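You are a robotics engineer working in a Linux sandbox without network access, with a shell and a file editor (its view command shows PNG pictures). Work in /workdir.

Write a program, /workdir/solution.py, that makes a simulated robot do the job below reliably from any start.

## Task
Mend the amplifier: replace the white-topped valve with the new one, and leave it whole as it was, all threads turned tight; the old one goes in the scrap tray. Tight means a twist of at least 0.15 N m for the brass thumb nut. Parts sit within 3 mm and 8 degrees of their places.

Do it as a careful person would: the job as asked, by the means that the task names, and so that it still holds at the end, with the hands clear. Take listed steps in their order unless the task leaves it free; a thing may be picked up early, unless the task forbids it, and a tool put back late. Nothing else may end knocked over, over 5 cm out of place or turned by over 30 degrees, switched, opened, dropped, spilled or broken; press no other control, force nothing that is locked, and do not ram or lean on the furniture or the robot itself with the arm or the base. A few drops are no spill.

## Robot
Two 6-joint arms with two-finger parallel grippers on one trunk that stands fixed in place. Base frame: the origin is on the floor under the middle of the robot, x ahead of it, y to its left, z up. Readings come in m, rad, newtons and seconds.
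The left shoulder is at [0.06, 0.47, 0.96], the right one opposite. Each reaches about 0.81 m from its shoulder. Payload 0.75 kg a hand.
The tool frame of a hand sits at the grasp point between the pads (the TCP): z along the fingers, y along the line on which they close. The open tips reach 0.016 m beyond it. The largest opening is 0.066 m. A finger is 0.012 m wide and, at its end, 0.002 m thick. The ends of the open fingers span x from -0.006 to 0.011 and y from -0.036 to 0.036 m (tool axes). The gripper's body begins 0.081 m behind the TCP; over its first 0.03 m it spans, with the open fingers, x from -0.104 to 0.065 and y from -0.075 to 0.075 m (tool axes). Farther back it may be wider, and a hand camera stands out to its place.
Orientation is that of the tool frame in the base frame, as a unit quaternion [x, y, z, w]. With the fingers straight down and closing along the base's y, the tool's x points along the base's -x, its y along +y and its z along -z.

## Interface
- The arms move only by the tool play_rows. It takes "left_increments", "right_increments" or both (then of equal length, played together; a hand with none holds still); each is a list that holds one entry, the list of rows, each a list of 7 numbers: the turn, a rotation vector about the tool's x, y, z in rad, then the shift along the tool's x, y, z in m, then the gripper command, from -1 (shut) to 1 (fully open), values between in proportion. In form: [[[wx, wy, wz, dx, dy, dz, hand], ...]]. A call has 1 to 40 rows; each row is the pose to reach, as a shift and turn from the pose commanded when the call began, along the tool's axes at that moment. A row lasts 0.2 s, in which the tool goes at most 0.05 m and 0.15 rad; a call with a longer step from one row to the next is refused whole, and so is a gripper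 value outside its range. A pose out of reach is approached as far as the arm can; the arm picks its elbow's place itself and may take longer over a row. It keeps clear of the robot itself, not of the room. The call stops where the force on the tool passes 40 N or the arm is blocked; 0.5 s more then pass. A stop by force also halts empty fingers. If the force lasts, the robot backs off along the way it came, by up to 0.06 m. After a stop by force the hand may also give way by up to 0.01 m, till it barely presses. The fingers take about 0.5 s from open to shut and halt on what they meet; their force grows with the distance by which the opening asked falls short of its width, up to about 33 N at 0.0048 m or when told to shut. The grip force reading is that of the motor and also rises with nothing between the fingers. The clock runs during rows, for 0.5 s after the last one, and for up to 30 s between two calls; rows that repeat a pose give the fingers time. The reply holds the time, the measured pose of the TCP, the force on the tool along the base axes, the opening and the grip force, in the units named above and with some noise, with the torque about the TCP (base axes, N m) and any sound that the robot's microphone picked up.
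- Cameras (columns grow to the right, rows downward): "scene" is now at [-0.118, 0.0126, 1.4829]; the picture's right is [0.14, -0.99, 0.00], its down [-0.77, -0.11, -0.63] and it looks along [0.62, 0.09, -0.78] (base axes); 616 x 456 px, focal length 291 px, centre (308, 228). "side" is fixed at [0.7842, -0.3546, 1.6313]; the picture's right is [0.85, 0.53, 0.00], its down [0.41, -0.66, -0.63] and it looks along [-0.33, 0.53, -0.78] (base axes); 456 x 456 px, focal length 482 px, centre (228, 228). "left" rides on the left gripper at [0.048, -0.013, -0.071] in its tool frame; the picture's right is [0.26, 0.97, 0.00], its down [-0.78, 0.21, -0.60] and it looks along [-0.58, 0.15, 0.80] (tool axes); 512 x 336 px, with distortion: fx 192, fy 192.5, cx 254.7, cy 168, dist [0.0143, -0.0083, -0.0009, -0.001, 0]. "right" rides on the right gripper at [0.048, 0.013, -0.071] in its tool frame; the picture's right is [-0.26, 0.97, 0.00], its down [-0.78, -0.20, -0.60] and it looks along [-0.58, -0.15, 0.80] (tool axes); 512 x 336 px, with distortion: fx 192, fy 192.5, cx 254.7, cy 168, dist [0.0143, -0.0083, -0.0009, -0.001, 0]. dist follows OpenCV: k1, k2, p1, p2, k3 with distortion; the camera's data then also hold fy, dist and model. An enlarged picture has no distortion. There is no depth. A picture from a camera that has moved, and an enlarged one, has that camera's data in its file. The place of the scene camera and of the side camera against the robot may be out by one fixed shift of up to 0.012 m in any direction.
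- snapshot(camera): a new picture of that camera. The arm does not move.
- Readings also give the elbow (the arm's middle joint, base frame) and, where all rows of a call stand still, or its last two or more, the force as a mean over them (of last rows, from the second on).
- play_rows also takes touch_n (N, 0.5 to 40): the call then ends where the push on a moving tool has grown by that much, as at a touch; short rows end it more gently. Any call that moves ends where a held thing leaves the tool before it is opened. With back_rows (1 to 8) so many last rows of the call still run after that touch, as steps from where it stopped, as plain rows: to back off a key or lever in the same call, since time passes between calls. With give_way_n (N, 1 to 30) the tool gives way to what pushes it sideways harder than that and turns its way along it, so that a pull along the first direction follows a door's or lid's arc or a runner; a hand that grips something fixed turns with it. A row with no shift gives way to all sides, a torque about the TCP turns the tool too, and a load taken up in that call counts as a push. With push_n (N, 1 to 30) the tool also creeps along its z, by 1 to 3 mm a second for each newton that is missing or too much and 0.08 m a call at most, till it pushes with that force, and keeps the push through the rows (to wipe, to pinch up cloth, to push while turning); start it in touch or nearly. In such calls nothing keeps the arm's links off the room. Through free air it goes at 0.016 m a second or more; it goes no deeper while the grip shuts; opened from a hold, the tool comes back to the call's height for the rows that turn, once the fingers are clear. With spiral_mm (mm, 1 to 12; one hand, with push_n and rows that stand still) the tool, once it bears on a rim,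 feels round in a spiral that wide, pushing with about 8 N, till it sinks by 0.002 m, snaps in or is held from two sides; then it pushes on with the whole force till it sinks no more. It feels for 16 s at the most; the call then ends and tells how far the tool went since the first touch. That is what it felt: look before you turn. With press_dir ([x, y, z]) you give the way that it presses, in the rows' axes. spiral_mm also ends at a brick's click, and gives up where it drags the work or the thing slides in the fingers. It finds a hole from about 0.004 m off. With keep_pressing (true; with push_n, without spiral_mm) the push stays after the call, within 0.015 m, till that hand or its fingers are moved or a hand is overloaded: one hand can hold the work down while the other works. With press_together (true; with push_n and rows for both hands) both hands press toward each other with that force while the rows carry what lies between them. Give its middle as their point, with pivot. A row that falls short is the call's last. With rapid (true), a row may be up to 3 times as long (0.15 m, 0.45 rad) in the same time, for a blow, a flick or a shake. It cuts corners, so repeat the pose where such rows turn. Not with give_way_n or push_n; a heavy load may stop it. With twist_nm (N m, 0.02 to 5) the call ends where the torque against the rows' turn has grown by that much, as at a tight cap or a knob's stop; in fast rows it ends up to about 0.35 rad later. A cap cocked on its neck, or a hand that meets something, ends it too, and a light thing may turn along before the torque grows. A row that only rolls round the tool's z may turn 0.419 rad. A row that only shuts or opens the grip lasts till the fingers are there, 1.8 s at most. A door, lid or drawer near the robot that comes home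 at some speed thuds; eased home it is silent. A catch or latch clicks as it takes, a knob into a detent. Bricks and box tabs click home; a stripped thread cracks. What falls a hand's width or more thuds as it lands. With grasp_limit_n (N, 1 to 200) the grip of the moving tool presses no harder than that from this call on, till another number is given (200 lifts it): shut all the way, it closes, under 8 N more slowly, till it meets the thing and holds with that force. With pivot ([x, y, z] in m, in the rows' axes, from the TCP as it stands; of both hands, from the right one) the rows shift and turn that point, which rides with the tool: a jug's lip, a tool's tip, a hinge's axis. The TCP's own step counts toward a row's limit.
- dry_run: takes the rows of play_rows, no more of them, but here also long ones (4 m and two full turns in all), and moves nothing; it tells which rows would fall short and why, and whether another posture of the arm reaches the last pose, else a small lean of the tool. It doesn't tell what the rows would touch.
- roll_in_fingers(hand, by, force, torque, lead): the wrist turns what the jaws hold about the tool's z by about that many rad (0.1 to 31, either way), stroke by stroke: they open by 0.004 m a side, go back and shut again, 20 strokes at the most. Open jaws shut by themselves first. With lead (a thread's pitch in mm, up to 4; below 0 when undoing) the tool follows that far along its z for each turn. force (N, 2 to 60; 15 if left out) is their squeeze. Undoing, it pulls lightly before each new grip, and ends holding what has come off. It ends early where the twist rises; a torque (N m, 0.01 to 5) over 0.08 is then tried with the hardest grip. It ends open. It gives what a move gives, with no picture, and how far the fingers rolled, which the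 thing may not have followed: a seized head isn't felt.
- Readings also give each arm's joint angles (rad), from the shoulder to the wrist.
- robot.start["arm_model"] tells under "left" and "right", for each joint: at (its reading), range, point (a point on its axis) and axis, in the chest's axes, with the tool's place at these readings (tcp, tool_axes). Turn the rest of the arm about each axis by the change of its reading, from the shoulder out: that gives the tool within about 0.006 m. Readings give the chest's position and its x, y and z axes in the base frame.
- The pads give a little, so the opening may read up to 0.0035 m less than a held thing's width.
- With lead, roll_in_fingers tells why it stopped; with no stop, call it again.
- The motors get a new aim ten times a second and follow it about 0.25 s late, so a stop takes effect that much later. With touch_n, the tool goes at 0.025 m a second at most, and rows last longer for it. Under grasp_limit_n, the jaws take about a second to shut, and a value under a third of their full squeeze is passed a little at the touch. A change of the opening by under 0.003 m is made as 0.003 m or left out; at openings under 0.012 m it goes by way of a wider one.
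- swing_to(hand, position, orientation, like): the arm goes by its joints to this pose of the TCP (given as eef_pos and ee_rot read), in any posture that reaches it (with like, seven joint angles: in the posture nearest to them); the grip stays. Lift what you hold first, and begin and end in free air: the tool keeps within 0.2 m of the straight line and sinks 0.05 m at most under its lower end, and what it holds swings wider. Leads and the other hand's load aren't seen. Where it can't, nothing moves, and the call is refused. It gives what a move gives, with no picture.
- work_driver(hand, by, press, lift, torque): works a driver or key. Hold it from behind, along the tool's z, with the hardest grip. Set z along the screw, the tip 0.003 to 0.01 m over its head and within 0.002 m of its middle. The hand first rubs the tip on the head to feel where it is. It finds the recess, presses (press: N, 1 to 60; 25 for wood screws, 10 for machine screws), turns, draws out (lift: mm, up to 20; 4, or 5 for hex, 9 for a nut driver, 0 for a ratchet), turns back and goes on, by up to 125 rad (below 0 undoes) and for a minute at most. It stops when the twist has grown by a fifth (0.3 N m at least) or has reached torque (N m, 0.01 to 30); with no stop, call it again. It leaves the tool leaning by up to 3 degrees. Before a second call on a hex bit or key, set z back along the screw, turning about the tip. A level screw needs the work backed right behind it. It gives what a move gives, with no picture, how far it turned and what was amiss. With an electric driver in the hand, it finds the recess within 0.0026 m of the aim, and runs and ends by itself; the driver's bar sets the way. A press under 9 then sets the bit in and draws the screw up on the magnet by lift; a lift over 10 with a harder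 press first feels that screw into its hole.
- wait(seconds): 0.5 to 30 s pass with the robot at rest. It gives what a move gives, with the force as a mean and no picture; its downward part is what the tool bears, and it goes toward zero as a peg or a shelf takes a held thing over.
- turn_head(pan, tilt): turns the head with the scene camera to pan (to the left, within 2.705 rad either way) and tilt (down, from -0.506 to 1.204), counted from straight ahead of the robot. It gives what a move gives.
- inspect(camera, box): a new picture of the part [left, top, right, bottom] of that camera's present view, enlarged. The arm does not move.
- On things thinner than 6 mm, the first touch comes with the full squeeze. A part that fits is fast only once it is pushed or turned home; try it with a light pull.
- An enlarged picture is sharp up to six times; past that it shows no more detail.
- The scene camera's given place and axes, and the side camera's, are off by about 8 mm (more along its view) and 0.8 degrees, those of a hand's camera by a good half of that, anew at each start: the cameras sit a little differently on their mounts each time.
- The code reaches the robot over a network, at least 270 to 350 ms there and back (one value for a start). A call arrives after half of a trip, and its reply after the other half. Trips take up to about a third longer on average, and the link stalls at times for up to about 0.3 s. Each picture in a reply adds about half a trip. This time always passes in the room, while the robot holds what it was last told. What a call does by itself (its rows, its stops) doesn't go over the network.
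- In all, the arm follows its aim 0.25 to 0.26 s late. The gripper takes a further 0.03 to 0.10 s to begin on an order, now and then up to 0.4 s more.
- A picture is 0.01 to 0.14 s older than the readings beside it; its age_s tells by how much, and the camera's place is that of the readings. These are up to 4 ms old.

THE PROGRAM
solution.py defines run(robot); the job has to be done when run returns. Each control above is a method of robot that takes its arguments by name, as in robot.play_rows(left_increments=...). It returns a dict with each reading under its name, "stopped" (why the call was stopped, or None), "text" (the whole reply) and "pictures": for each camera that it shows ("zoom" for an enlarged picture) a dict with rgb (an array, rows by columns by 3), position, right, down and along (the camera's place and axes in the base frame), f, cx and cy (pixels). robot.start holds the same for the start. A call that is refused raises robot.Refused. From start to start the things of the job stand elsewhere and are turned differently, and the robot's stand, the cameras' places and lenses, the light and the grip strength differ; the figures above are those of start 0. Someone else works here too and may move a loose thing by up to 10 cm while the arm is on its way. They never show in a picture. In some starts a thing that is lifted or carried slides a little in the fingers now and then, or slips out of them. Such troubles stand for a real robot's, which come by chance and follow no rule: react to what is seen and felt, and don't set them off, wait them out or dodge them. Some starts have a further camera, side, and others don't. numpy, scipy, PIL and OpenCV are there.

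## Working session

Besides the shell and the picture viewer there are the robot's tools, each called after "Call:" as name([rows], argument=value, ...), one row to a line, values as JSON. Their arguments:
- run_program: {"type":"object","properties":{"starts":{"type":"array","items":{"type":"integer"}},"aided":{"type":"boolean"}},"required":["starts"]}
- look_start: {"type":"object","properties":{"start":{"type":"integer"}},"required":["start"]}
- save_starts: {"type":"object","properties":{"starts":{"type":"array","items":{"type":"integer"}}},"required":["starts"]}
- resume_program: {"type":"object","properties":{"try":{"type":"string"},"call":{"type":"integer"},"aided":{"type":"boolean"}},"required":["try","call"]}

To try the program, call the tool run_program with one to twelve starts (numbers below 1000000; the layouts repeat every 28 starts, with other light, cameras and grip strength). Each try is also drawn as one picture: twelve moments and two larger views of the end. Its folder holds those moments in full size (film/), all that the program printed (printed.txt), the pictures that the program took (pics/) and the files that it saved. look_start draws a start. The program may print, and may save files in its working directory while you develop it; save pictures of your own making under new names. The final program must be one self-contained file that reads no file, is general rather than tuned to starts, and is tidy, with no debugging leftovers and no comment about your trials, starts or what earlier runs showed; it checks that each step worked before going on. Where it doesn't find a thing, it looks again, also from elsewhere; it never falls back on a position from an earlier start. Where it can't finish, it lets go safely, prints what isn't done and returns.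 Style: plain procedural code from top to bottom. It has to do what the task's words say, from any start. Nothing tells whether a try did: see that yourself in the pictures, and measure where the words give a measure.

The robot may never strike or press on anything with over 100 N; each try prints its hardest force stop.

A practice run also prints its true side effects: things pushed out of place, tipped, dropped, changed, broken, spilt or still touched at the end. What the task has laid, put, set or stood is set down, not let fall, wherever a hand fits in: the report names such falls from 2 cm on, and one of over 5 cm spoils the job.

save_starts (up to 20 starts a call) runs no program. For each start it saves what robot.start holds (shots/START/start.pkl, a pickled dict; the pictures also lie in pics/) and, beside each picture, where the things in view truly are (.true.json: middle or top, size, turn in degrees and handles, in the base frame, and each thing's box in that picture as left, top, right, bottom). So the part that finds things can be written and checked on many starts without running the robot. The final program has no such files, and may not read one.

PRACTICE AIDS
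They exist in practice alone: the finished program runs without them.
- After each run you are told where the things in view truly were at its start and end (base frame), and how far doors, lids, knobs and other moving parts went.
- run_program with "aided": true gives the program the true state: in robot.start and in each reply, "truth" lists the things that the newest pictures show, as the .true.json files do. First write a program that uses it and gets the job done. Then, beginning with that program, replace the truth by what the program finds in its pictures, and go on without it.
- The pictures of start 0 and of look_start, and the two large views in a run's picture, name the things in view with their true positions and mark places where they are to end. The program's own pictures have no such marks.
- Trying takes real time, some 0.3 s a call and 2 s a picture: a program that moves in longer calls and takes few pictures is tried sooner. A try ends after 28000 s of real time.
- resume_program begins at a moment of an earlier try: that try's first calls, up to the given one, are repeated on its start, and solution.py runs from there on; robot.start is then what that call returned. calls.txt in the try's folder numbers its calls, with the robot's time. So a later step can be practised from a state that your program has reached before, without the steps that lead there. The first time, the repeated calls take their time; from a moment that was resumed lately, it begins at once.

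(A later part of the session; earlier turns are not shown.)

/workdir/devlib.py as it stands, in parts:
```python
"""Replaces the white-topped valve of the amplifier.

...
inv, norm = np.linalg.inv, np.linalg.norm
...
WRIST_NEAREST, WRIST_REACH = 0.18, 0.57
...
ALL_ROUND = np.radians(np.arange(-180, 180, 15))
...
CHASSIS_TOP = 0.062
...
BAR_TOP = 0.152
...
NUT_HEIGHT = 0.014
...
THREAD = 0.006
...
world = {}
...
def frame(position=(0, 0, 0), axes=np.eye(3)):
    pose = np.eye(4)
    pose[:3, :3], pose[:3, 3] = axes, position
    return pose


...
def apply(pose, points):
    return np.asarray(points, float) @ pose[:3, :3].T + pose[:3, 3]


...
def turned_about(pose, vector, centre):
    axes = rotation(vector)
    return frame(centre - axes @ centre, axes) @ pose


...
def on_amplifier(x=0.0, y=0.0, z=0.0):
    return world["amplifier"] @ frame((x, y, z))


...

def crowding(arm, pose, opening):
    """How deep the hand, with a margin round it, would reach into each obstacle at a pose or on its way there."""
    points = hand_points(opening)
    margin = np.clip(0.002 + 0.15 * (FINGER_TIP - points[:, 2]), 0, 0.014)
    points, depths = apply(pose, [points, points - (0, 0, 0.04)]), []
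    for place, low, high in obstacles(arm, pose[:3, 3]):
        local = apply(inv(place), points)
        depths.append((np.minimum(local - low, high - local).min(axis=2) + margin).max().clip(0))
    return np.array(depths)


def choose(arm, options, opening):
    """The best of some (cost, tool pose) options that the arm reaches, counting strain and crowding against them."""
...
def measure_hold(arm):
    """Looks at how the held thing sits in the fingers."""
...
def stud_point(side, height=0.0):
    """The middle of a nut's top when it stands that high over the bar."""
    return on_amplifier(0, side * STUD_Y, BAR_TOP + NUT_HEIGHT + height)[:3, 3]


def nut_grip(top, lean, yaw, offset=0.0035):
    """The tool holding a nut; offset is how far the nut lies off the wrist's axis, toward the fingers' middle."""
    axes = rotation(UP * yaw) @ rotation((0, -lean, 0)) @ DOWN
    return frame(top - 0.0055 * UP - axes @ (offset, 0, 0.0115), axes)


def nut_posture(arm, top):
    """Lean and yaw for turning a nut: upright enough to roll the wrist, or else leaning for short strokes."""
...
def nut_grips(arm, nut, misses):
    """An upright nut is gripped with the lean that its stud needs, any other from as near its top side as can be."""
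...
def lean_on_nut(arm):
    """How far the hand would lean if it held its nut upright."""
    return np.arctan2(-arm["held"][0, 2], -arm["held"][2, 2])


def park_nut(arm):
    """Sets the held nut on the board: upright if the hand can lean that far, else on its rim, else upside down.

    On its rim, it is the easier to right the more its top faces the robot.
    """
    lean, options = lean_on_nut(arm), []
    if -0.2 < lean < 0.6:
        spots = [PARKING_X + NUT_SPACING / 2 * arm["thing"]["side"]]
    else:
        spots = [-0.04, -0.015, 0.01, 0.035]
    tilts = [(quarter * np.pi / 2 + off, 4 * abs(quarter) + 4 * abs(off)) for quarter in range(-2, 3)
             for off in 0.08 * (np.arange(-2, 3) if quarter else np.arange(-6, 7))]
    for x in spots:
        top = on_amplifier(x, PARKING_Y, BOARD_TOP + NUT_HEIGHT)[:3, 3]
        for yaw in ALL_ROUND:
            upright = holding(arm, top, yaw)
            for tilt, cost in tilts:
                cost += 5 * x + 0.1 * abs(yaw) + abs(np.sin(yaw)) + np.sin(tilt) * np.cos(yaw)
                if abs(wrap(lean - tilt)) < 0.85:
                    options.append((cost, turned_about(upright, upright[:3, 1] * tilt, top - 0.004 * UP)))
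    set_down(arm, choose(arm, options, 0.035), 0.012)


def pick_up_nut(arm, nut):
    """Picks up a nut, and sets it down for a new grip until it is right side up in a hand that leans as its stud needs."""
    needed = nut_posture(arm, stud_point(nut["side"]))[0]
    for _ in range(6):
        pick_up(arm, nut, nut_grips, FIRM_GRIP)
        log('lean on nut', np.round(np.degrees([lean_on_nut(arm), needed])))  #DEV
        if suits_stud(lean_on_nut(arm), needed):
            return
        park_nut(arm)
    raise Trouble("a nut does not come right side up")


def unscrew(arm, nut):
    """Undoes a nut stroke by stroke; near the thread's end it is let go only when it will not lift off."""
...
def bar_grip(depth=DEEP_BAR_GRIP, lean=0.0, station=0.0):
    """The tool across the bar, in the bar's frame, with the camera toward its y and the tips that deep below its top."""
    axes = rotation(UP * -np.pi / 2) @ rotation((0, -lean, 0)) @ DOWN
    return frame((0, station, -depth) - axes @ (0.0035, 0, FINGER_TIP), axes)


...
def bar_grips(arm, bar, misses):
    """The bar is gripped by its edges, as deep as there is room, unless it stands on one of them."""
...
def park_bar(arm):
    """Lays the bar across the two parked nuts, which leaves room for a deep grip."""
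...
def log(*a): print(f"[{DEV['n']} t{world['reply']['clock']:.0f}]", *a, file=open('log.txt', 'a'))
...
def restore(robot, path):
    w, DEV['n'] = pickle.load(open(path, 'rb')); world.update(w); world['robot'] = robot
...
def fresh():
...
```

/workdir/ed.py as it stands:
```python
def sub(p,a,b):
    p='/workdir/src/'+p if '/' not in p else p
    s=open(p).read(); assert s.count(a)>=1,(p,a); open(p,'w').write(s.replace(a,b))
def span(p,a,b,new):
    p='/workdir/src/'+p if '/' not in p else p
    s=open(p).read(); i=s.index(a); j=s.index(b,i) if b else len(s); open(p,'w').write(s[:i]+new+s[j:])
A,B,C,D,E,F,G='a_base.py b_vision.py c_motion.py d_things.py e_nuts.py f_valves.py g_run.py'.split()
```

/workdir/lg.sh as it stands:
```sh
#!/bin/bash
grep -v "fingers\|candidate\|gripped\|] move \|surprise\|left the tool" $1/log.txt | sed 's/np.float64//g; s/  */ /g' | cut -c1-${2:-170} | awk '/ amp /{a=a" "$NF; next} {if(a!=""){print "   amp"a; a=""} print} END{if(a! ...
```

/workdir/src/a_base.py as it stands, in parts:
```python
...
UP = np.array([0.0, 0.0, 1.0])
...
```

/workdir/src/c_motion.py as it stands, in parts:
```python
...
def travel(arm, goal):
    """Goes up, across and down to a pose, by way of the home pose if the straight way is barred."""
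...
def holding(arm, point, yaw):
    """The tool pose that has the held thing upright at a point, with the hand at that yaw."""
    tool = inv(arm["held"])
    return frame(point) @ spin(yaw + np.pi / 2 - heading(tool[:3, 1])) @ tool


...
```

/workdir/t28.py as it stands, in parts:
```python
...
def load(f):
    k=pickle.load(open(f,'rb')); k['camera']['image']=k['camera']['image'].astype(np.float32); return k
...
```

```bash
cd /workdir; cat > t31.py <<'E'
from devlib import *
import devlib,time
msgs=[]
devlib.log=lambda *a: msgs.append(' '.join(str(x) for x in a).replace('np.float64','').replace('crowding','').replace('chose',''))
for x,y in [(.33,.04),(.33,.19),(.38,.09),(.43,.04),(.43,.14),(.48,.09),(.48,.19)]:
    restore(None,'runs/041_start46/cp_find_the_amplifier.pkl'); fresh()
    world['amplifier']=frame((x,y,world['amplifier'][2,3]))
    arm=world['left']; t=time.time(); print('LAYOUT',x,y)
    def fake(arm,goal,room=0):
        th=arm['thing']; p=goal@arm['held']; th.update(pose=p,lost=False); arm['thing']=None
        msgs.append(f"-> {th['name']} {apply(inv(world['amplifier']),p[:3,3]).round(3)} z {p[:3,2].round(2)} cr {crowding(arm,goal,.05).max():.4f}")
    devlib.set_down=fake
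    for side in (1,-1):
        nut=world['nut'][side]; top=stud_point(side,THREAD); lean,yaw=nut_posture(arm,top)
        arm['thing'],arm['held']=nut,inv(nut_grip(top,lean,yaw))@frame(top); world['nuts'].discard(side); park_nut(arm)
        print('  park',side,'lean',np.degrees(lean).round(),*msgs); msgs.clear()
    bar=world['bar']; world['bar on']=False; arm['thing'],arm['held']=bar,inv(bar_grip()); park_bar(arm); print('  bar',*msgs); msgs.clear()
    t=time.time(); g=choose(arm,bar_grips(arm,bar,0),.054); print('  pick bar',*msgs,(inv(g)@bar['pose'])[:3,3].round(4),round(time.time()-t,1),'s'); msgs.clear()
    world['bar on']=True; bar['pose']=on_amplifier(z=BAR_TOP)
    for side in (-1,1):
        nut=world['nut'][side]; g=choose(arm,nut_grips(arm,nut,0),.041); arm['thing'],arm['held']=nut,inv(g)@nut['pose']
        print('  pick',side,*msgs,'lean on nut',np.degrees([lean_on_nut(arm),nut_posture(arm,stud_point(side))[0]]).round()); msgs.clear(); arm['thing']=None; nut['lost']=True; world['nuts'].add(side)
E
python3 t31.py
```

```text
LAYOUT 0.33 0.04
  park 1 lean 0.0  1.26 lean 0.0 yaw 0.0  {5: (2.0), 8: (1.0), 9: (1.0)} -> nut [0.095 0.197 0.026] z [0. 0. 1.] cr 0.0020
  park -1 lean 18.0  0.1 lean 18.0 yaw 0.0  {9: (1.0)} -> nut [-0.015  0.197  0.026] z [ 0. -0.  1.] cr 0.0010
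  bar -> bar [0.04  0.197 0.034] z [0. 0. 1.] cr 0.0020
  pick bar  -2.22 lean 0.0 yaw 0.0  {5: (2.0), 8: (1.0), 9: (1.0)} [ 0.0035  0.     -0.002 ] 1.3 s
  pick -1  0.18 lean 17.0 yaw 0.0  {9: (1.0)} lean on nut [17. 17.]
  pick 1  0.72 lean 7.0 yaw 0.0  {5: (2.0), 9: (1.0)} lean on nut [7. 0.]
LAYOUT 0.33 0.19
  park 1 lean 0.0  1.25 lean 0.0 yaw 0.0  {5: (2.0), 8: (1.0), 9: (1.0)} -> nut [0.095 0.197 0.026] z [0. 0. 1.] cr 0.0020
  park -1 lean 0.0  0.11 lean 0.0 yaw 0.0  {9: (1.0)} -> nut [-0.015  0.197  0.026] z [0. 0. 1.] cr 0.0010
  bar -> bar [0.04  0.197 0.034] z [0. 0. 1.] cr 0.0020
  pick bar  -2.22 lean 0.0 yaw 0.0  {5: (2.0), 8: (1.0), 9: (1.0)} [ 0.0035  0.     -0.002 ] 1.2 s
  pick -1  0.18 lean 0.0 yaw 0.0  {9: (1.0)} lean on nut [-0.  0.]
  pick 1  0.72 lean 7.0 yaw 0.0  {5: (2.0), 9: (1.0)} lean on nut [7. 0.]
LAYOUT 0.38 0.09
  park 1 lean 0.0  1.25 lean 0.0 yaw 0.0  {5: (2.0), 8: (1.0), 9: (1.0)} -> nut [0.095 0.197 0.026] z [0. 0. 1.] cr 0.0020
  park -1 lean 11.0  0.11 lean 11.0 yaw 0.0  {9: (1.0)} -> nut [-0.015  0.197  0.026] z [ 0. -0.  1.] cr 0.0010
  bar -> bar [0.04  0.197 0.034] z [0. 0. 1.] cr 0.0020
  pick bar  -2.22 lean 0.0 yaw 0.0  {5: (2.0), 8: (1.0), 9: (1.0)} [ 0.0035  0.     -0.002 ] 1.2 s
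  pick -1  0.18 lean 10.0 yaw 0.0  {9: (1.0)} lean on nut [10. 10.]
  pick 1  0.72 lean 7.0 yaw 0.0  {5: (2.0), 9: (1.0)} lean on nut [7. 0.]
LAYOUT 0.43 0.04
  park 1 lean 0.0  1.26 lean 0.0 yaw 0.0  {5: (2.0), 8: (1.0), 9: (1.0)} -> nut [0.095 0.197 0.026] z [0. 0. 1.] cr 0.0020
  park -1 lean 40.0  -0.02 lean 40.0 yaw 0.0  {9: (1.0)} -> nut [-0.04   0.197  0.026] z [-0. -0.  1.] cr 0.0010
  bar  0.0 lean 0.0 yaw -90.0  {} -> bar [-0.062  0.165  0.03 ] z [0. 0. 1.] cr 0.0000
  pick bar  -3.0 lean 0.0 yaw -90.0  {} [ 0.0035  0.     -0.002 ] 1.1 s
  pick -1  0.18 lean 39.0 yaw 0.0  {9: (1.0)} lean on nut [39. 39.]
  pick 1  0.72 lean 7.0 yaw 0.0  {5: (2.0), 9: (1.0)} lean on nut [7. 0.]
LAYOUT 0.43 0.14
  park 1 lean 0.0  1.26 lean 0.0 yaw 0.0  {5: (2.0), 8: (1.0), 9: (1.0)} -> nut [0.095 0.197 0.026] z [0. 0. 1.] cr 0.0020
  park -1 lean 8.0  0.1 lean 8.0 yaw 0.0  {9: (1.0)} -> nut [-0.015  0.197  0.026] z [-0. -0.  1.] cr 0.0010
  bar -> bar [0.04  0.197 0.034] z [0. 0. 1.] cr 0.0020
  pick bar  -2.22 lean 0.0 yaw 0.0  {5: (2.0), 8: (1.0), 9: (1.0)} [ 0.0035  0.     -0.002 ] 1.1 s
  pick -1  0.18 lean 5.0 yaw 0.0  {9: (1.0)} lean on nut [5. 5.]
  pick 1  0.72 lean 7.0 yaw 0.0  {5: (2.0), 9: (1.0)} lean on nut [7. 0.]
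LAYOUT 0.48 0.09
  park 1 lean 0.0  1.26 lean 0.0 yaw 0.0  {5: (2.0), 8: (1.0), 9: (1.0)} -> nut [0.095 0.197 0.026] z [0. 0. 1.] cr 0.0020
  park -1 lean 37.0  -0.02 lean 37.0 yaw 0.0  {9: (1.0)} -> nut [-0.04   0.197  0.026] z [0. 0. 1.] cr 0.0010
  bar  0.0 lean 0.0 yaw -90.0  {} -> bar [-0.062  0.165  0.03 ] z [0. 0. 1.] cr 0.0000
  pick bar  -3.0 lean 0.0 yaw -90.0  {} [ 0.0035  0.     -0.002 ] 1.1 s
  pick -1  0.18 lean 36.0 yaw 0.0  {9: (1.0)} lean on nut [36. 36.]
  pick 1  0.72 lean 7.0 yaw 0.0  {5: (2.0), 9: (1.0)} lean on nut [7. 0.]
LAYOUT 0.48 0.19
  park 1 lean 0.0  1.26 lean 0.0 yaw 0.0  {5: (2.0), 8: (1.0), 9: (1.0)} -> nut [0.095 0.197 0.026] z [0. 0. 1.] cr 0.0020
  park -1 lean 8.0  0.1 lean 8.0 yaw 0.0  {9: (1.0)} -> nut [-0.015  0.197  0.026] z [0. 0. 1.] cr 0.0010
  bar -> bar [0.04  0.197 0.034] z [0. 0. 1.] cr 0.0020
  pick bar  -2.22 lean 0.0 yaw 0.0  {5: (2.0), 8: (1.0), 9: (1.0)} [ 0.0035  0.     -0.002 ] 1.3 s
  pick -1  0.18 lean 5.0 yaw 0.0  {9: (1.0)} lean on nut [5. 5.]
  pick 1  0.72 lean 7.0 yaw 0.0  {5: (2.0), 9: (1.0)} lean on nut [7. 0.]
```

```bash
cd /workdir; python3 - <<'E'
from ed import *
sub(E,"if -0.2 < lean < 0.6:","if -0.2 < lean < 0.8:")
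E
python3 build.py dev; python3 - <<'E'
import json,glob,os
for s in range(28):
    fs=glob.glob(f'/workdir/shots/{s}/**/*scene*.true.json',recursive=True)
    if not fs: print(s,'-'); continue
    T=json.load(open(fs[0])); T=T if isinstance(T,list) else T.get('things',T)
    bar=[t for t in T if t['name']=='retainer bar'][0]; k=[k for k in bar if k in('centre','middle')][0]
    v=[t for t in T if t['name']=='valve' and t[k][2]<.87]
    tr=[t for t in T if t['name']=='scrap tray']
    print(s,bar[k][:2],[(t[k],t.get('tilt')) for t in v],[t[k] for t in tr])
E
```

```text
0 [0.43, 0.14] [([0.563, -0.112, 0.806], 90)] [[0.4, -0.07, 0.807]]
1 [0.38, 0.09] [([0.461, -0.185, 0.806], 90)] [[0.362, -0.126, 0.807]]
2 [0.48, 0.14] [([0.664, -0.116, 0.795], 91)] [[0.45, -0.07, 0.807]]
3 [0.33, 0.09] [([0.503, -0.137, 0.795], 91)] [[0.341, -0.164, 0.807]]
4 [0.33, 0.04] [([0.494, -0.208, 0.802], 79)] [[0.336, -0.217, 0.807]]
5 [0.33, 0.09] [([0.519, -0.128, 0.795], 91)] [[0.3, -0.12, 0.807]]
6 [0.38, 0.04] [([0.286, 0.021, 0.802], 104)] [[0.35, -0.17, 0.807]]
7 [0.38, 0.19] [([0.489, 0.003, 0.807], 91)] []
8 [0.43, 0.09] [([0.534, -0.243, 0.795], 91)] [[0.4, -0.12, 0.807]]
9 [0.43, 0.09] [([0.605, -0.098, 0.795], 91)] [[0.461, -0.183, 0.807]]
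10 [0.48, 0.14] [([0.547, -0.113, 0.807], 91)] [[0.45, -0.07, 0.807]]
11 [0.33, 0.14] [([0.251, 0.115, 0.806], 90)] [[0.347, -0.138, 0.807]]
12 [0.43, 0.09] [([0.556, -0.226, 0.795], 91)] [[0.437, -0.173, 0.807]]
13 [0.38, 0.14] [([0.538, -0.171, 0.795], 91)] [[0.358, -0.094, 0.807]]
14 [0.43, 0.09] [([0.503, -0.16, 0.807], 91)] [[0.4, -0.12, 0.807]]
15 [0.38, 0.14] [([0.399, -0.091, 0.807], 91)] [[0.537, -0.1, 0.804]]
16 [0.48, 0.19] [([0.59, -0.055, 0.807], 91)] [[0.45, -0.02, 0.807]]
17 [0.43, 0.14] [([0.559, -0.09, 0.806], 90)] [[0.4, -0.07, 0.807]]
18 [0.38, 0.04] [([0.545, -0.206, 0.801], 80)] [[0.361, -0.185, 0.807]]
19 [0.48, 0.19] [([0.542, -0.082, 0.806], 90)] [[0.45, -0.02, 0.807]]
20 [0.33, 0.09] [([0.421, -0.219, 0.795], 91)] [[0.323, -0.16, 0.807]]
21 [0.43, 0.09] [([0.572, -0.16, 0.806], 110)] [[0.379, -0.098, 0.807]]
22 [0.33, 0.14] [([0.415, -0.075, 0.841], 0)] [[0.352, -0.153, 0.804]]
23 [0.38, 0.04] [([0.56, -0.193, 0.795], 91)] [[0.35, -0.17, 0.807]]
24 [0.38, 0.09] [([0.493, -0.18, 0.807], 93)] [[0.35, -0.12, 0.807]]
25 [0.48, 0.14] [([0.567, -0.192, 0.796], 91)] [[0.45, -0.07, 0.807]]
26 [0.38, 0.14] [([0.569, -0.07, 0.795], 91)] [[0.35, -0.07, 0.807]]
27 [0.33, 0.09] [([0.518, -0.136, 0.795], 91)] [[0.316, -0.152, 0.807]]
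```

Call:
run_program(starts=[46,39])

```text
start 46: the program ran to its end; ended at 1815 s after 941 calls; force stops 0; side effects: none; picture: runs/043_start46/film.png
truly, at the start (base frame, m): retainer bar middle [0.38, 0.04, 0.928], turned -90.0 degrees; valve middle [0.38, 0.072, 0.882], turned -90.0 degrees; valve middle [0.545, -0.206, 0.801], turned -61.0 degrees; brass thumb nut middle [0.38, 0.125, 0.939], turned -90.0 degrees; brass thumb nut middle [0.38, -0.045, 0.939], turned -90.0 degrees; white-topped valve middle [0.38, 0.008, 0.882], turned -90.0 degrees; scrap top [0.361, -0.185, 0.796], turned -54.0 degrees; scrap tray middle [0.361, -0.185, 0.807], turned -54.0 degrees; amplifier chassis middle [0.414, 0.04, 0.865], turned -90.0 degrees; service work board middle [0.41, 0.03, 0.793], turned -90.0 degrees; lithium cell middle [0.6, -0.33, 0.819], turned -10.0 degrees; job sheet middle [0.4, -0.465, 0.781], its own corners [[0.316, -0.432, 0.78], [0.341, -0.534, 0.781], [0.484, -0.498, 0.78], [0.459, -0.396, 0.78]], 100% lying open; yellow guitar plug middle [0.609, -0.225, 0.787], turned 62.0 degrees
truly, at the end (base frame, m): retainer bar middle [0.377, 0.038, 0.928], turned -89.0 degrees; valve middle [0.377, 0.07, 0.882], turned -89.0 degrees; valve middle [0.378, 0.006, 0.882], turned 109.0 degrees; brass thumb nut middle [0.376, 0.123, 0.939], turned -78.0 degrees; brass thumb nut middle [0.379, -0.047, 0.939], turned -104.0 degrees; white-topped valve middle [0.366, -0.181, 0.812], turned 34.0 degrees; scrap top [0.361, -0.184, 0.796], turned -54.0 degrees; scrap tray middle [0.361, -0.184, 0.807], turned -54.0 degrees; amplifier leaflet middle [0.39, 0.542, 0.913], turned -86.0 degrees; job sheet middle [0.4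, -0.465, 0.781], its own corners [[0.316, -0.432, 0.78], [0.341, -0.534, 0.781], [0.484, -0.498, 0.78], [0.459, -0.396, 0.78]], 100% lying open; amplifier chassis middle [0.411, 0.039, 0.865], turned -89.0 degrees; lithium cell middle [0.6, -0.33, 0.819], turned -10.0 degrees; lithium cell middle [0.6, -0.39, 0.819], turned 30.0 degrees; truss rod wrench middle [0.601, 0.379, 0.8], turned -8.0 degrees; service work board middle [0.41, 0.03, 0.793], turned -90.0 degrees
truly, parts that move: case carrying handle turns from 0 (shut) to 90 (open) degrees: 0 at the start, 0 to 0 on the way, 0 at the end; guitar blend knob turns from 0 (shut) to 300 (open) degrees: 300 at the start, 300 to 300 on the way, 300 at the end; guitar tone knob turns from 0 (shut) to 300 (open) degrees: 300 at the start, 300 to 300 on the way, 300 at the end
take off the left nut: the nut slipped out of the fingers
The amplifier is mended.

start 39: the program ran to its end; ended at 1383 s after 645 calls; force stops 0; side effects: none; picture: runs/043_start39/film.png
truly, at the start (base frame, m): retainer bar middle [0.33, 0.14, 0.928], turned -90.0 degrees; valve middle [0.33, 0.172, 0.882], turned -90.0 degrees; valve middle [0.251, 0.115, 0.806], turned -22.0 degrees; brass thumb nut middle [0.33, 0.225, 0.939], turned -90.0 degrees; brass thumb nut middle [0.33, 0.055, 0.939], turned -90.0 degrees; white-topped valve middle [0.33, 0.108, 0.882], turned -90.0 degrees; scrap top [0.347, -0.138, 0.796], turned 130.0 degrees; amplifier chassis middle [0.364, 0.14, 0.865], turned -90.0 degrees; scrap tray middle [0.347, -0.138, 0.807], turned 130.0 degrees; service work board middle [0.36, 0.13, 0.793], turned -90.0 degrees; cavity cover middle [0.653, 0.19, 0.932], turned -90.0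 degrees; yellow guitar plug middle [0.559, -0.125, 0.787], turned 62.0 degrees; lithium cell middle [0.55, -0.23, 0.819], turned -10.0 degrees; dusting cloth middle [0.599, 0.492, 0.842], its own corners [[0.557, 0.488, 0.81], [0.604, 0.442, 0.838], [0.66, 0.51, 0.845], [0.602, 0.472, 0.843]], 66% lying open; polishing rag middle [0.631, 0.47, 0.843], its own corners [[0.559, 0.469, 0.843], [0.636, 0.438, 0.817], [0.691, 0.477, 0.822], [0.631, 0.475, 0.845]], 80% lying open
truly, at the end (base frame, m): retainer bar middle [0.331, 0.141, 0.928], turned -90.0 degrees; valve middle [0.33, 0.173, 0.882], turned -90.0 degrees; valve middle [0.33, 0.109, 0.882], turned -158.0 degrees; brass thumb nut middle [0.33, 0.226, 0.939], turned -114.0 degrees; brass thumb nut middle [0.33, 0.056, 0.939], turned 49.0 degrees; white-topped valve middle [0.35, -0.133, 0.812], turned 37.0 degrees; scrap top [0.347, -0.137, 0.796], turned 130.0 degrees; amplifier chassis middle [0.364, 0.14, 0.865], turned -90.0 degrees; job sheet middle [0.35, -0.365, 0.781], its own corners [[0.265, -0.332, 0.78], [0.291, -0.434, 0.781], [0.434, -0.398, 0.78], [0.409, -0.296, 0.78]], 100% lying open; scrap tray middle [0.347, -0.137, 0.807], turned 130.0 degrees; service work board middle [0.36, 0.13, 0.793], turned -90.0 degrees; lithium cell middle [0.55, -0.29, 0.819], turned 30.0 degrees; mixing cup middle [0.52, -0.4, 0.808], turned -90.0 degrees; lithium cell middle [0.55, -0.23, 0.819], turned -10.0 degrees; cavity cover middle [0.653, 0.19, 0.932], turned -90.0 degrees; amplifier leaflet middle [0.356, 0.663, 0.913], turned -85.0 degrees
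truly, parts that move: guitar blend knob turns from 0 (shut) to 300 (open) degrees: 300 at the start, 300 to 300 on the way, 300 at the end; guitar tone knob turns from 0 (shut) to 300 (open) degrees: 300 at the start, 300 to 300 on the way, 300 at the end; test button slides from 0 (shut) to 2 (open) mm: -0 at the start, -0 to -0 on the way, -0 at the end; case carrying handle turns from 0 (shut) to 90 (open) degrees: 0 at the start, 0 to 0 on the way, 0 at the end; guitar volume knob turns from 0 (shut) to 300 (open) degrees: 300 at the start, 300 to 300 on the way, 300 at the end
The amplifier is mended.
```

```bash
cd /workdir; ./lg.sh runs/043_start46 170 | grep -v "CHECKPOINT\|^   amp\|comes along\|felt" | sed 's/([-0-9.]*,[-0-9.]*)//g' | awk '/STEP scrap/{f=1} /STEP put on the bar/{f=0} !f' | head -120
```

```text
[0 t0] STEP calibrate the cameras
[8 t8] STEP find the amplifier
[14 t19] chose 0.0 lean 7.0 yaw 16.0 crowding {}
[17 t25] STEP take off the left nut
[23 t32] sight nut 0.9 [ 0.3 -0.2 -0.7 0.1 -0.2 2.1]
[66 t138] hold nut 0.88 [-0.5 0.5 0.7 -0.2 -0. 1.3] at [0.3 0.1 6.7] [ 0.002 -0.005 -1. ]
[66 t138] lean on nut [-0. 0.]
[66 t138] chose 1.42 lean 0.0 yaw 0.0 crowding {5: (2.0), 8: (0.7), 9: (1.9)}
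[70 t146] STEP take off the left nut
[71 t147] chose 0.0 lean 0.0 yaw -39.0 crowding {}
[74 t151] checked nut 0.98 [0.516 0.24 0.801]
[74 t151] chose 1.0 lean 0.0 yaw 31.0 crowding {}
[77 t159] sight nut 0.95 [-1.2 -1.8 0.1 -0. -0. -0.2]
[77 t159] chose 3.39 lean 14.0 yaw 0.0 crowding {8: (4.6), 9: (5.7)}
[82 t168] sight nut 0.9 [ 0.6 -0.4 -0.2 -0.1 -0.2 1.7]
[85 t172] sight nut 0.89 [-0.1 0. 0.3 0. 0. 0.9]
[95 t186] lags (no touch) -0.5 -1.7 -2.3 -0.8 -0.2
[96 t188] took nut 0.0238
[98 t190] hold nut 0.93 [ 0.9 0.6 -0.4 -0.3 -0.1 -0.5] at [3.1 0.1 5.4] [-0.242 -0.006 -0.97 ]
[98 t190] lean on nut [14. 0.]
[98 t190] chose 1.3 lean 14.0 yaw 0.0 crowding {5: (2.1), 9: (1.8)}
[109 t209] lags 0.9 2.5 3.9 3.3 5.3 7.6 [-1.5, 1.3, 11.0]
[112 t212] sight nut 0.92 [ 0.2 0.2 -0.4 0.4 0.3 0.2]
[112 t212] STEP take off the right nut
[119 t222] sight nut 0.8 [ 0.8 -0.7 -0.7 -0. -0.1 -1.3]
[264 t569] hold nut 0.95 [-0.2 -0.9 -0.2 0.1 0.1 0.5] at [0.6 0.1 8. ] [-0.507 -0.008 -0.862]
[264 t569] lean on nut [30. 29.]
[264 t569] chose 0.21 lean 30.0 yaw 15.0 crowding {}
[273 t586] lags 0.9 1.1 1.6 3.1 5.5 [-2.8, -0.7, 13.8]
[276 t589] sight nut 0.89 [ 0.2 0.2 -3.1 -0.2 0.2 0.7]
[276 t589] STEP take off the bar
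[287 t608] took bar 0.0351
[289 t611] hold bar 0.84 [-0.3 -1.6 -0.3 -1.3 -0.1 -0. ] at [ 2.5 -0.3 -3. ] [ 0.003 -0.029 -1. ]
[301 t634] lags 0.9 2.8 2.7 2.2 4.4 6.8 [-0.1, 0.4, 11.2]
[457 t941] STEP put on the bar
[457 t941] chose -2.06 lean 1.0 yaw -0.0 crowding {5: (1.4), 8: (1.0), 9: (2.2)}
[462 t951] sight bar 0.99 [ 1. -0.1 -0.1 0.7 0.3 0.4]
[466 t956] sight bar 0.98 [-0.1 -0. -0.3 -0.1 -0. -0. ]
[474 t967] lags (no touch) 1.7 0.8 2.3 1.3 -0.7
[475 t969] took bar 0.0351
[477 t970] hold bar 0.95 [ 0.1 -1.7 -0.1 0.2 -0.3 0. ] at [ 0.9 -0.1 -2.9] [ 0.017 0.011 -1. ]
[484 t983] hold bar 0.81 [ 0.1 -0. 0.1 -0. 0.1 0. ] at [ 1. -0.1 -2.8] [ 0.015 0.01 -1. ]
[498 t1003] lags -1.1 -3.3 -0.7 -2.4 -3.2 -0.7 0.5 1.3 0.7 2.3 0.5 
[499 t1003] hold bar 0.91 [-0.1 0. -0.1 0.3 -0.2 -0.1] at [ 1. -0.1 -2.9] [ 0.019 0.016 -1. ]
[499 t1003] bar [-0.5 -0. -0.2 -0.1 -0.3 -0. ]
[501 t1007] STEP put on the right nut
[501 t1007] chose 0.18 lean 29.0 yaw 0.0 crowding {9: (1.0)}
[506 t1016] sight nut 0.9 [ 0.5 -1.3 0.5 -0.1 -0.1 2.7]
[511 t1023] sight nut 0.89 [-0.2 0.2 -0.3 -0. 0. 0.9]
[517 t1032] lags (no touch) 0.5 0.3 0.2 1.0 0.1
[518 t1034] took nut 0.0234
[520 t1036] hold nut 0.92 [ 0.2 -1.2 -1.3 0.3 -0.1 0.9] at [0.2 0.1 5.7] [-0.479 -0.003 -0.878]
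[520 t1036] lean on nut [29. 29.]
[526 t1045] hold nut 0.96 [-0.1 0. 0.1 -0. 0. -0.1] at [0.1 0.1 5.9] [-0.479 -0.002 -0.878]
[540 t1066] lags -5.4 -3.1 -0.9 0.2 2.4 4.6 6.7 [5.3, -10.3, 10.8]
[540 t1066] on stud [ 1.1 -0.9 4.7]
[554 t1090] hold nut 0.97 [-1.4 0. 0.4 0.1 0.5 -0.1] at [-1.3 0.2 6.2] [-0.487 0. -0.874]
[565 t1107] lags 0.1 -0.1 1.8 3.9 3.7 5.5 5.1 7.3 [1.6, -5.0, 7.3]
[565 t1107] on stud [-0.1 -0.3 5.3]
[709 t1425] friction 0.007049914440743681
[813 t1587] STEP put on the left nut
[813 t1587] chose 0.88 lean 7.0 yaw 0.0 crowding {5: (2.1), 9: (1.6)}
[818 t1594] sight nut 0.95 [ 1. 1.3 -1. 0.2 -0.1 -0.8]
[822 t1600] sight nut 0.94 [ 0. -0.3 0.3 -0. 0. 0. ]
[828 t1609] lags (no touch) -1.6 -3.0 -3.0 -1.3 -0.2
[829 t1611] took nut 0.0234
[831 t1613] hold nut 0.91 [-0.1 -1.3 -0.4 -0.7 -0.1 -1.9] at [4.5 0.1 5.5] [-0.125 -0.01 -0.992]
[831 t1613] lean on nut [7. 0.]
[837 t1621] hold nut 0.9 [ 0. -0. -0. 0.3 0.1 0.7] at [4.5 0.1 5.5] [-0.127 -0.008 -0.992]
[846 t1636] lags 1.8 0.6 -1.3 1.0 3.2 5.4 [-0.7, -1.8, 12.9]
[846 t1636] on stud [-0.5 -0.6 5.7]
[890 t1739] friction 0.04563130240512781
[925 t1792] STEP check the whole
[932 t1799] sight nut 0.91 [ 0.4 -0.2 -0.9 0.1 -0.3 0.7]
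[939 t1808] sight nut 0.83 [ 0.7 -0.6 -1. 0.2 -0.1 0. ]
```

```bash
cd /workdir; sed -n 64,71p runs/043_start46/calls.txt; grep -n "^\[6[0-9] \|^\[70 " runs/043_start46/log.txt | cut -c1-260; cat > e15.py <<'E'
def run(robot):
    restore(robot, '/workdir/runs/043_start46/cp_find_the_amplifier.pkl'); fresh()
    arm, nut = world['left'], world['nut'][1]
    unscrew(arm, nut)
    # lower back on the stud, regrip 5 mm deeper
    log('held', arm['held'][:3, 3])
    try:
        goal = holding(arm, on_amplifier(0.095, 0.197, 0.06)[:3, 3], 0)
        for k in range(2):
            travel(arm, goal); measure_hold(arm)
            travel(arm, holding(arm, stud_point(1, 0.04), 0)); measure_hold(arm)
    except Trouble as t:
        log('TROUBLE', t)
_ng = nut_grip
_ss = start_stroke
def start_stroke(arm, top, way, rolling):
    _ss(arm, top - UP * (0.006 if world['nut'][1]['height'] > 0.0045 else 0), way, rolling)
E
python3 build.py e15.py
```

```text
64 135.8 s play_rows
65 137.7 s play_rows
66 138.1 s inspect
67 139.9 s play_rows
68 142.4 s play_rows
69 143.9 s play_rows
70 145.7 s play_rows
71 147.2 s play_rows
34:[60 t126] move 0 [ 0.3 -1.  -0.6 -1.9  1.7 -7. ]
35:[64 t136] comes along? 21.0 0.0226
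36:[66 t138] hold nut 0.88 [-0.5  0.5  0.7 -0.2 -0.   1.3] at [0.3 0.1 6.7] [ 0.002 -0.005 -1.   ]
37:[66 t138] lean on nut [-0.  0.]
38:[66 t138] chose 1.42 lean 0.0 yaw 0.0 crowding {5: np.float64(2.0), 8: np.float64(0.7), 9: np.float64(1.9)}
39:[68 t142] SAID left stopped in row 8 (left hand): the held thing left the tool; the commanded pose is now the measured one :: heard: thud | stopped in row 8 (left hand): the held thing left the tool; the commanded pose is now the measured one
40:[68 t142] TROUBLE take_off_nut the nut slipped out of the fingers
41:[70 t146] STEP take off the left nut
```

Call:
resume_program(try="043_start46", call=17)

```text
start 46: the program ran to its end; ended at 140 s after 51 calls; force stops 0; side effects: none; picture: runs/044_start46/film.png
truly, at the start (base frame, m): retainer bar middle [0.38, 0.04, 0.928], turned -90.0 degrees; valve middle [0.38, 0.072, 0.882], turned -90.0 degrees; valve middle [0.545, -0.206, 0.801], turned -61.0 degrees; brass thumb nut middle [0.38, 0.125, 0.939], turned -90.0 degrees; brass thumb nut middle [0.38, -0.045, 0.939], turned -90.0 degrees; white-topped valve middle [0.38, 0.008, 0.882], turned -90.0 degrees; scrap top [0.361, -0.185, 0.796], turned -54.0 degrees; scrap tray middle [0.361, -0.185, 0.807], turned -54.0 degrees; amplifier chassis middle [0.414, 0.04, 0.865], turned -90.0 degrees; service work board middle [0.41, 0.03, 0.793], turned -90.0 degrees; lithium cell middle [0.6, -0.33, 0.819], turned -10.0 degrees; job sheet middle [0.4, -0.465, 0.781], its own corners [[0.316, -0.432, 0.78], [0.341, -0.534, 0.781], [0.484, -0.498, 0.78], [0.459, -0.396, 0.78]], 100% lying open; yellow guitar plug middle [0.609, -0.225, 0.787], turned 62.0 degrees
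truly, at the end (base frame, m): retainer bar middle [0.38, 0.04, 0.928], turned -90.0 degrees; valve middle [0.38, 0.072, 0.882], turned -90.0 degrees; valve middle [0.545, -0.206, 0.801], turned -61.0 degrees; brass thumb nut middle [0.405, 0.055, 0.849], turned -90.0 degrees; brass thumb nut middle [0.38, -0.045, 0.939], turned -90.0 degrees; white-topped valve middle [0.38, 0.008, 0.882], turned -90.0 degrees; scrap top [0.361, -0.185, 0.796], turned -54.0 degrees; amplifier chassis middle [0.414, 0.04, 0.865], turned -90.0 degrees; service work board middle [0.41, 0.03, 0.793], turned -90.0 degrees; cavity cover middle [0.703, 0.09, 0.932], turned -90.0 degrees; scrap tray middle [0.361, -0.185, 0.807], turned -54.0 degrees; job sheet middle [0.4, -0.465, 0.781], its own corners [[0.316, -0.432, 0.78], [0.341, -0.534, 0.781], [0.484, -0.498, 0.78], [0.459, -0.396, 0.78]], 100% lying open; truss rod wrench middle [0.601, 0.379, 0.8], turned -8.0 degrees; dusting cloth middle [0.649, 0.392, 0.842], its own corners [[0.607, 0.388, 0.81], [0.653, 0.342, 0.838], [0.71, 0.41, 0.845], [0.652, 0.372, 0.843]], 66% lying open; polishing rag middle [0.681, 0.37, 0.843], its own corners [[0.609, 0.369, 0.843], [0.686, 0.338, 0.817], [0.741, 0.377, 0.822], [0.681, 0.375, 0.845]], 80% lying open; lithium cell middle [0.6, -0.33, 0.819], turned -10.0 degrees
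```

```bash
cd /workdir; tail -12 runs/044_start46/log.txt | sed 's/([-0-9.]*,[-0-9.]*)//g' | cut -c1-220; grep -n "^\[51[89] \|^\[52[0-3] " runs/037_start7/log.txt | cut -c1-200;  grep -n "^\[42[3-6] " runs/041_start44/log.txt | cut -c1-200; grep -n "^\[26[3-6] " runs/041_start46/log.txt | cut -c1-200
```

```text
[36 t66] move 0 [-0.2  0.5 -0.6  4.   0.4  0.8]
[41 t79] move 0 [-0.6 -0.2 -0.   1.3  5.1 -3.5]
[46 t92] move 0 [ 0.4 -0.6 -0.8 -0.9 -2.4  3. ]
[51 t104] move 0 [-0.6 -0.2  1.9 -0.4 -0.5 -1.4]
[54 t113] SAID left stopped in row 7 (left hand): the held thing left the tool; the commanded pose is now the measured one :: stopped in row 7 (left hand): the held thing left the tool; the commanded pose is now the meas
[55 t115] comes along? 25.0 0.0
[60 t125] move 2 [-0.6  0.4  1.9  2.6  2.8  0.5]
[64 t135] comes along? 20.0 0.0226
[66 t137] hold nut 0.89 [-0.   0.6  0.4  0.2  0.   0.1] at [-0.5  0.2 -1.5] [ 0.003  0.002 -1.   ]
[66 t137] held [-0.0005  0.0002 -0.0015]
[68 t140] SAID left stopped in row 1 (left hand): the held thing left the tool; the commanded pose is now the measured one :: heard: thud | stopped in row 1 (left hand): the held thing left the tool; the commanded pose i
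[68 t140] TROUBLE the nut slipped out of the fingers
239:[519 t921] hold nut 0.95 [-0.1  0.6 -0.9 -1.4  0.   0.1] at [1.6 0.1 4.9] [-0.244 -0.014 -0.97 ]
240:[520 t924] SAID left stopped in row 5 (left hand): the held thing left the tool; the commanded pose is now the measured one :: stopped in row 5 (left hand): the held thing left the tool; the comma
241:[520 t924] TROUBLE put_on_nut the nut slipped out of the fingers
242:[522 t927] STEP put on the left nut
243:[523 t929] chose 0.0 lean 0.0 crowding 0.0
224:[423 t899] took bar 0.0368
225:[424 t901] SAID left stopped in row 5 (left hand): the held thing left the tool; the commanded pose is now the measured one :: stopped in row 5 (left hand): the held thing left the tool; the comma
226:[424 t901] TROUBLE put_on_bar the bar slipped out of the fingers
227:[426 t905] STEP put on the bar
94:[264 t573] SAID left stopped in row 7 (left hand): the held thing left the tool; the commanded pose is now the measured one :: stopped in row 7 (left hand): the held thing left the tool; the comman
95:[264 t573] TROUBLE take_off_bar the bar slipped out of the fingers
96:[266 t576] STEP take off the bar
```

```bash
cd /workdir; cat > t32.py <<'E'
from devlib import *
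import devlib,time,sys
devlib.log=lambda *a: None
def best(arm,options,opening):
    out=[]
    for cost,pose in options:
        wrist = apply(pose, (0, 0, -0.2)) - arm["shoulder"]
        if max(norm(wrist) - WRIST_REACH, WRIST_NEAREST - norm(wrist[:2]), 0)<.015: out.append(crowding(arm,pose,opening).max())
    return min(out) if out else .099
def wide(top):
    o=[]
    for yaw in ALL_ROUND[::2]:
        for lean in np.radians(np.arange(-40,41,10)):
            for side in (0,-.3,.3):
                g=nut_grip(top+.003*UP,lean,yaw); o.append((0,turned_about(g,g[:3,0]*side,top-.005*UP)))
    return o
for x,y in [(.38,.04),(.38,.14)]:
    restore(None,'runs/041_start46/cp_find_the_amplifier.pkl'); fresh()
    world['amplifier']=frame((x,y,world['amplifier'][2,3])); arm=world['left']; nut=world['nut'][1]; world['nuts']={-1}
    print('LAYOUT',x,y)
    for nx in (-.025,0,.025,.04):
        row=[]
        for ny in (-.115,-.06,0,.06,.115):
            nut.update(pose=on_amplifier(nx,ny,CHASSIS_TOP+NUT_HEIGHT),lost=False)
            row.append('%2.0f/%2.0f'%(best(arm,nut_grips(arm,nut,0),.041)*1e3,best(arm,wide(nut['pose'][:3,3]),.031)*1e3))
        print(nx,*row)
E
python3 t32.py
```

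```text
LAYOUT 0.38 0.04
-0.025  3/ 0  3/ 3  3/ 3  3/ 3  0/ 0
0 19/12 20/21 22/22 16/18  4/ 3
0.025 28/28 26/26 26/22 18/15  6/ 3
0.04 28/28 28/28 18/23 18/16  6/ 7
LAYOUT 0.38 0.14
-0.025  0/ 0  3/ 3  3/ 3  3/ 3  0/ 0
0  6/ 4 16/18 22/22 16/18  4/ 3
0.025 20/11 18/15 18/15 18/15  6/ 3
0.04 21/14 18/16 18/16 18/16  6/ 7
```

```bash
cd /workdir; python3 build.py dev; cp -r src src_045
```

```text
(no output)
```

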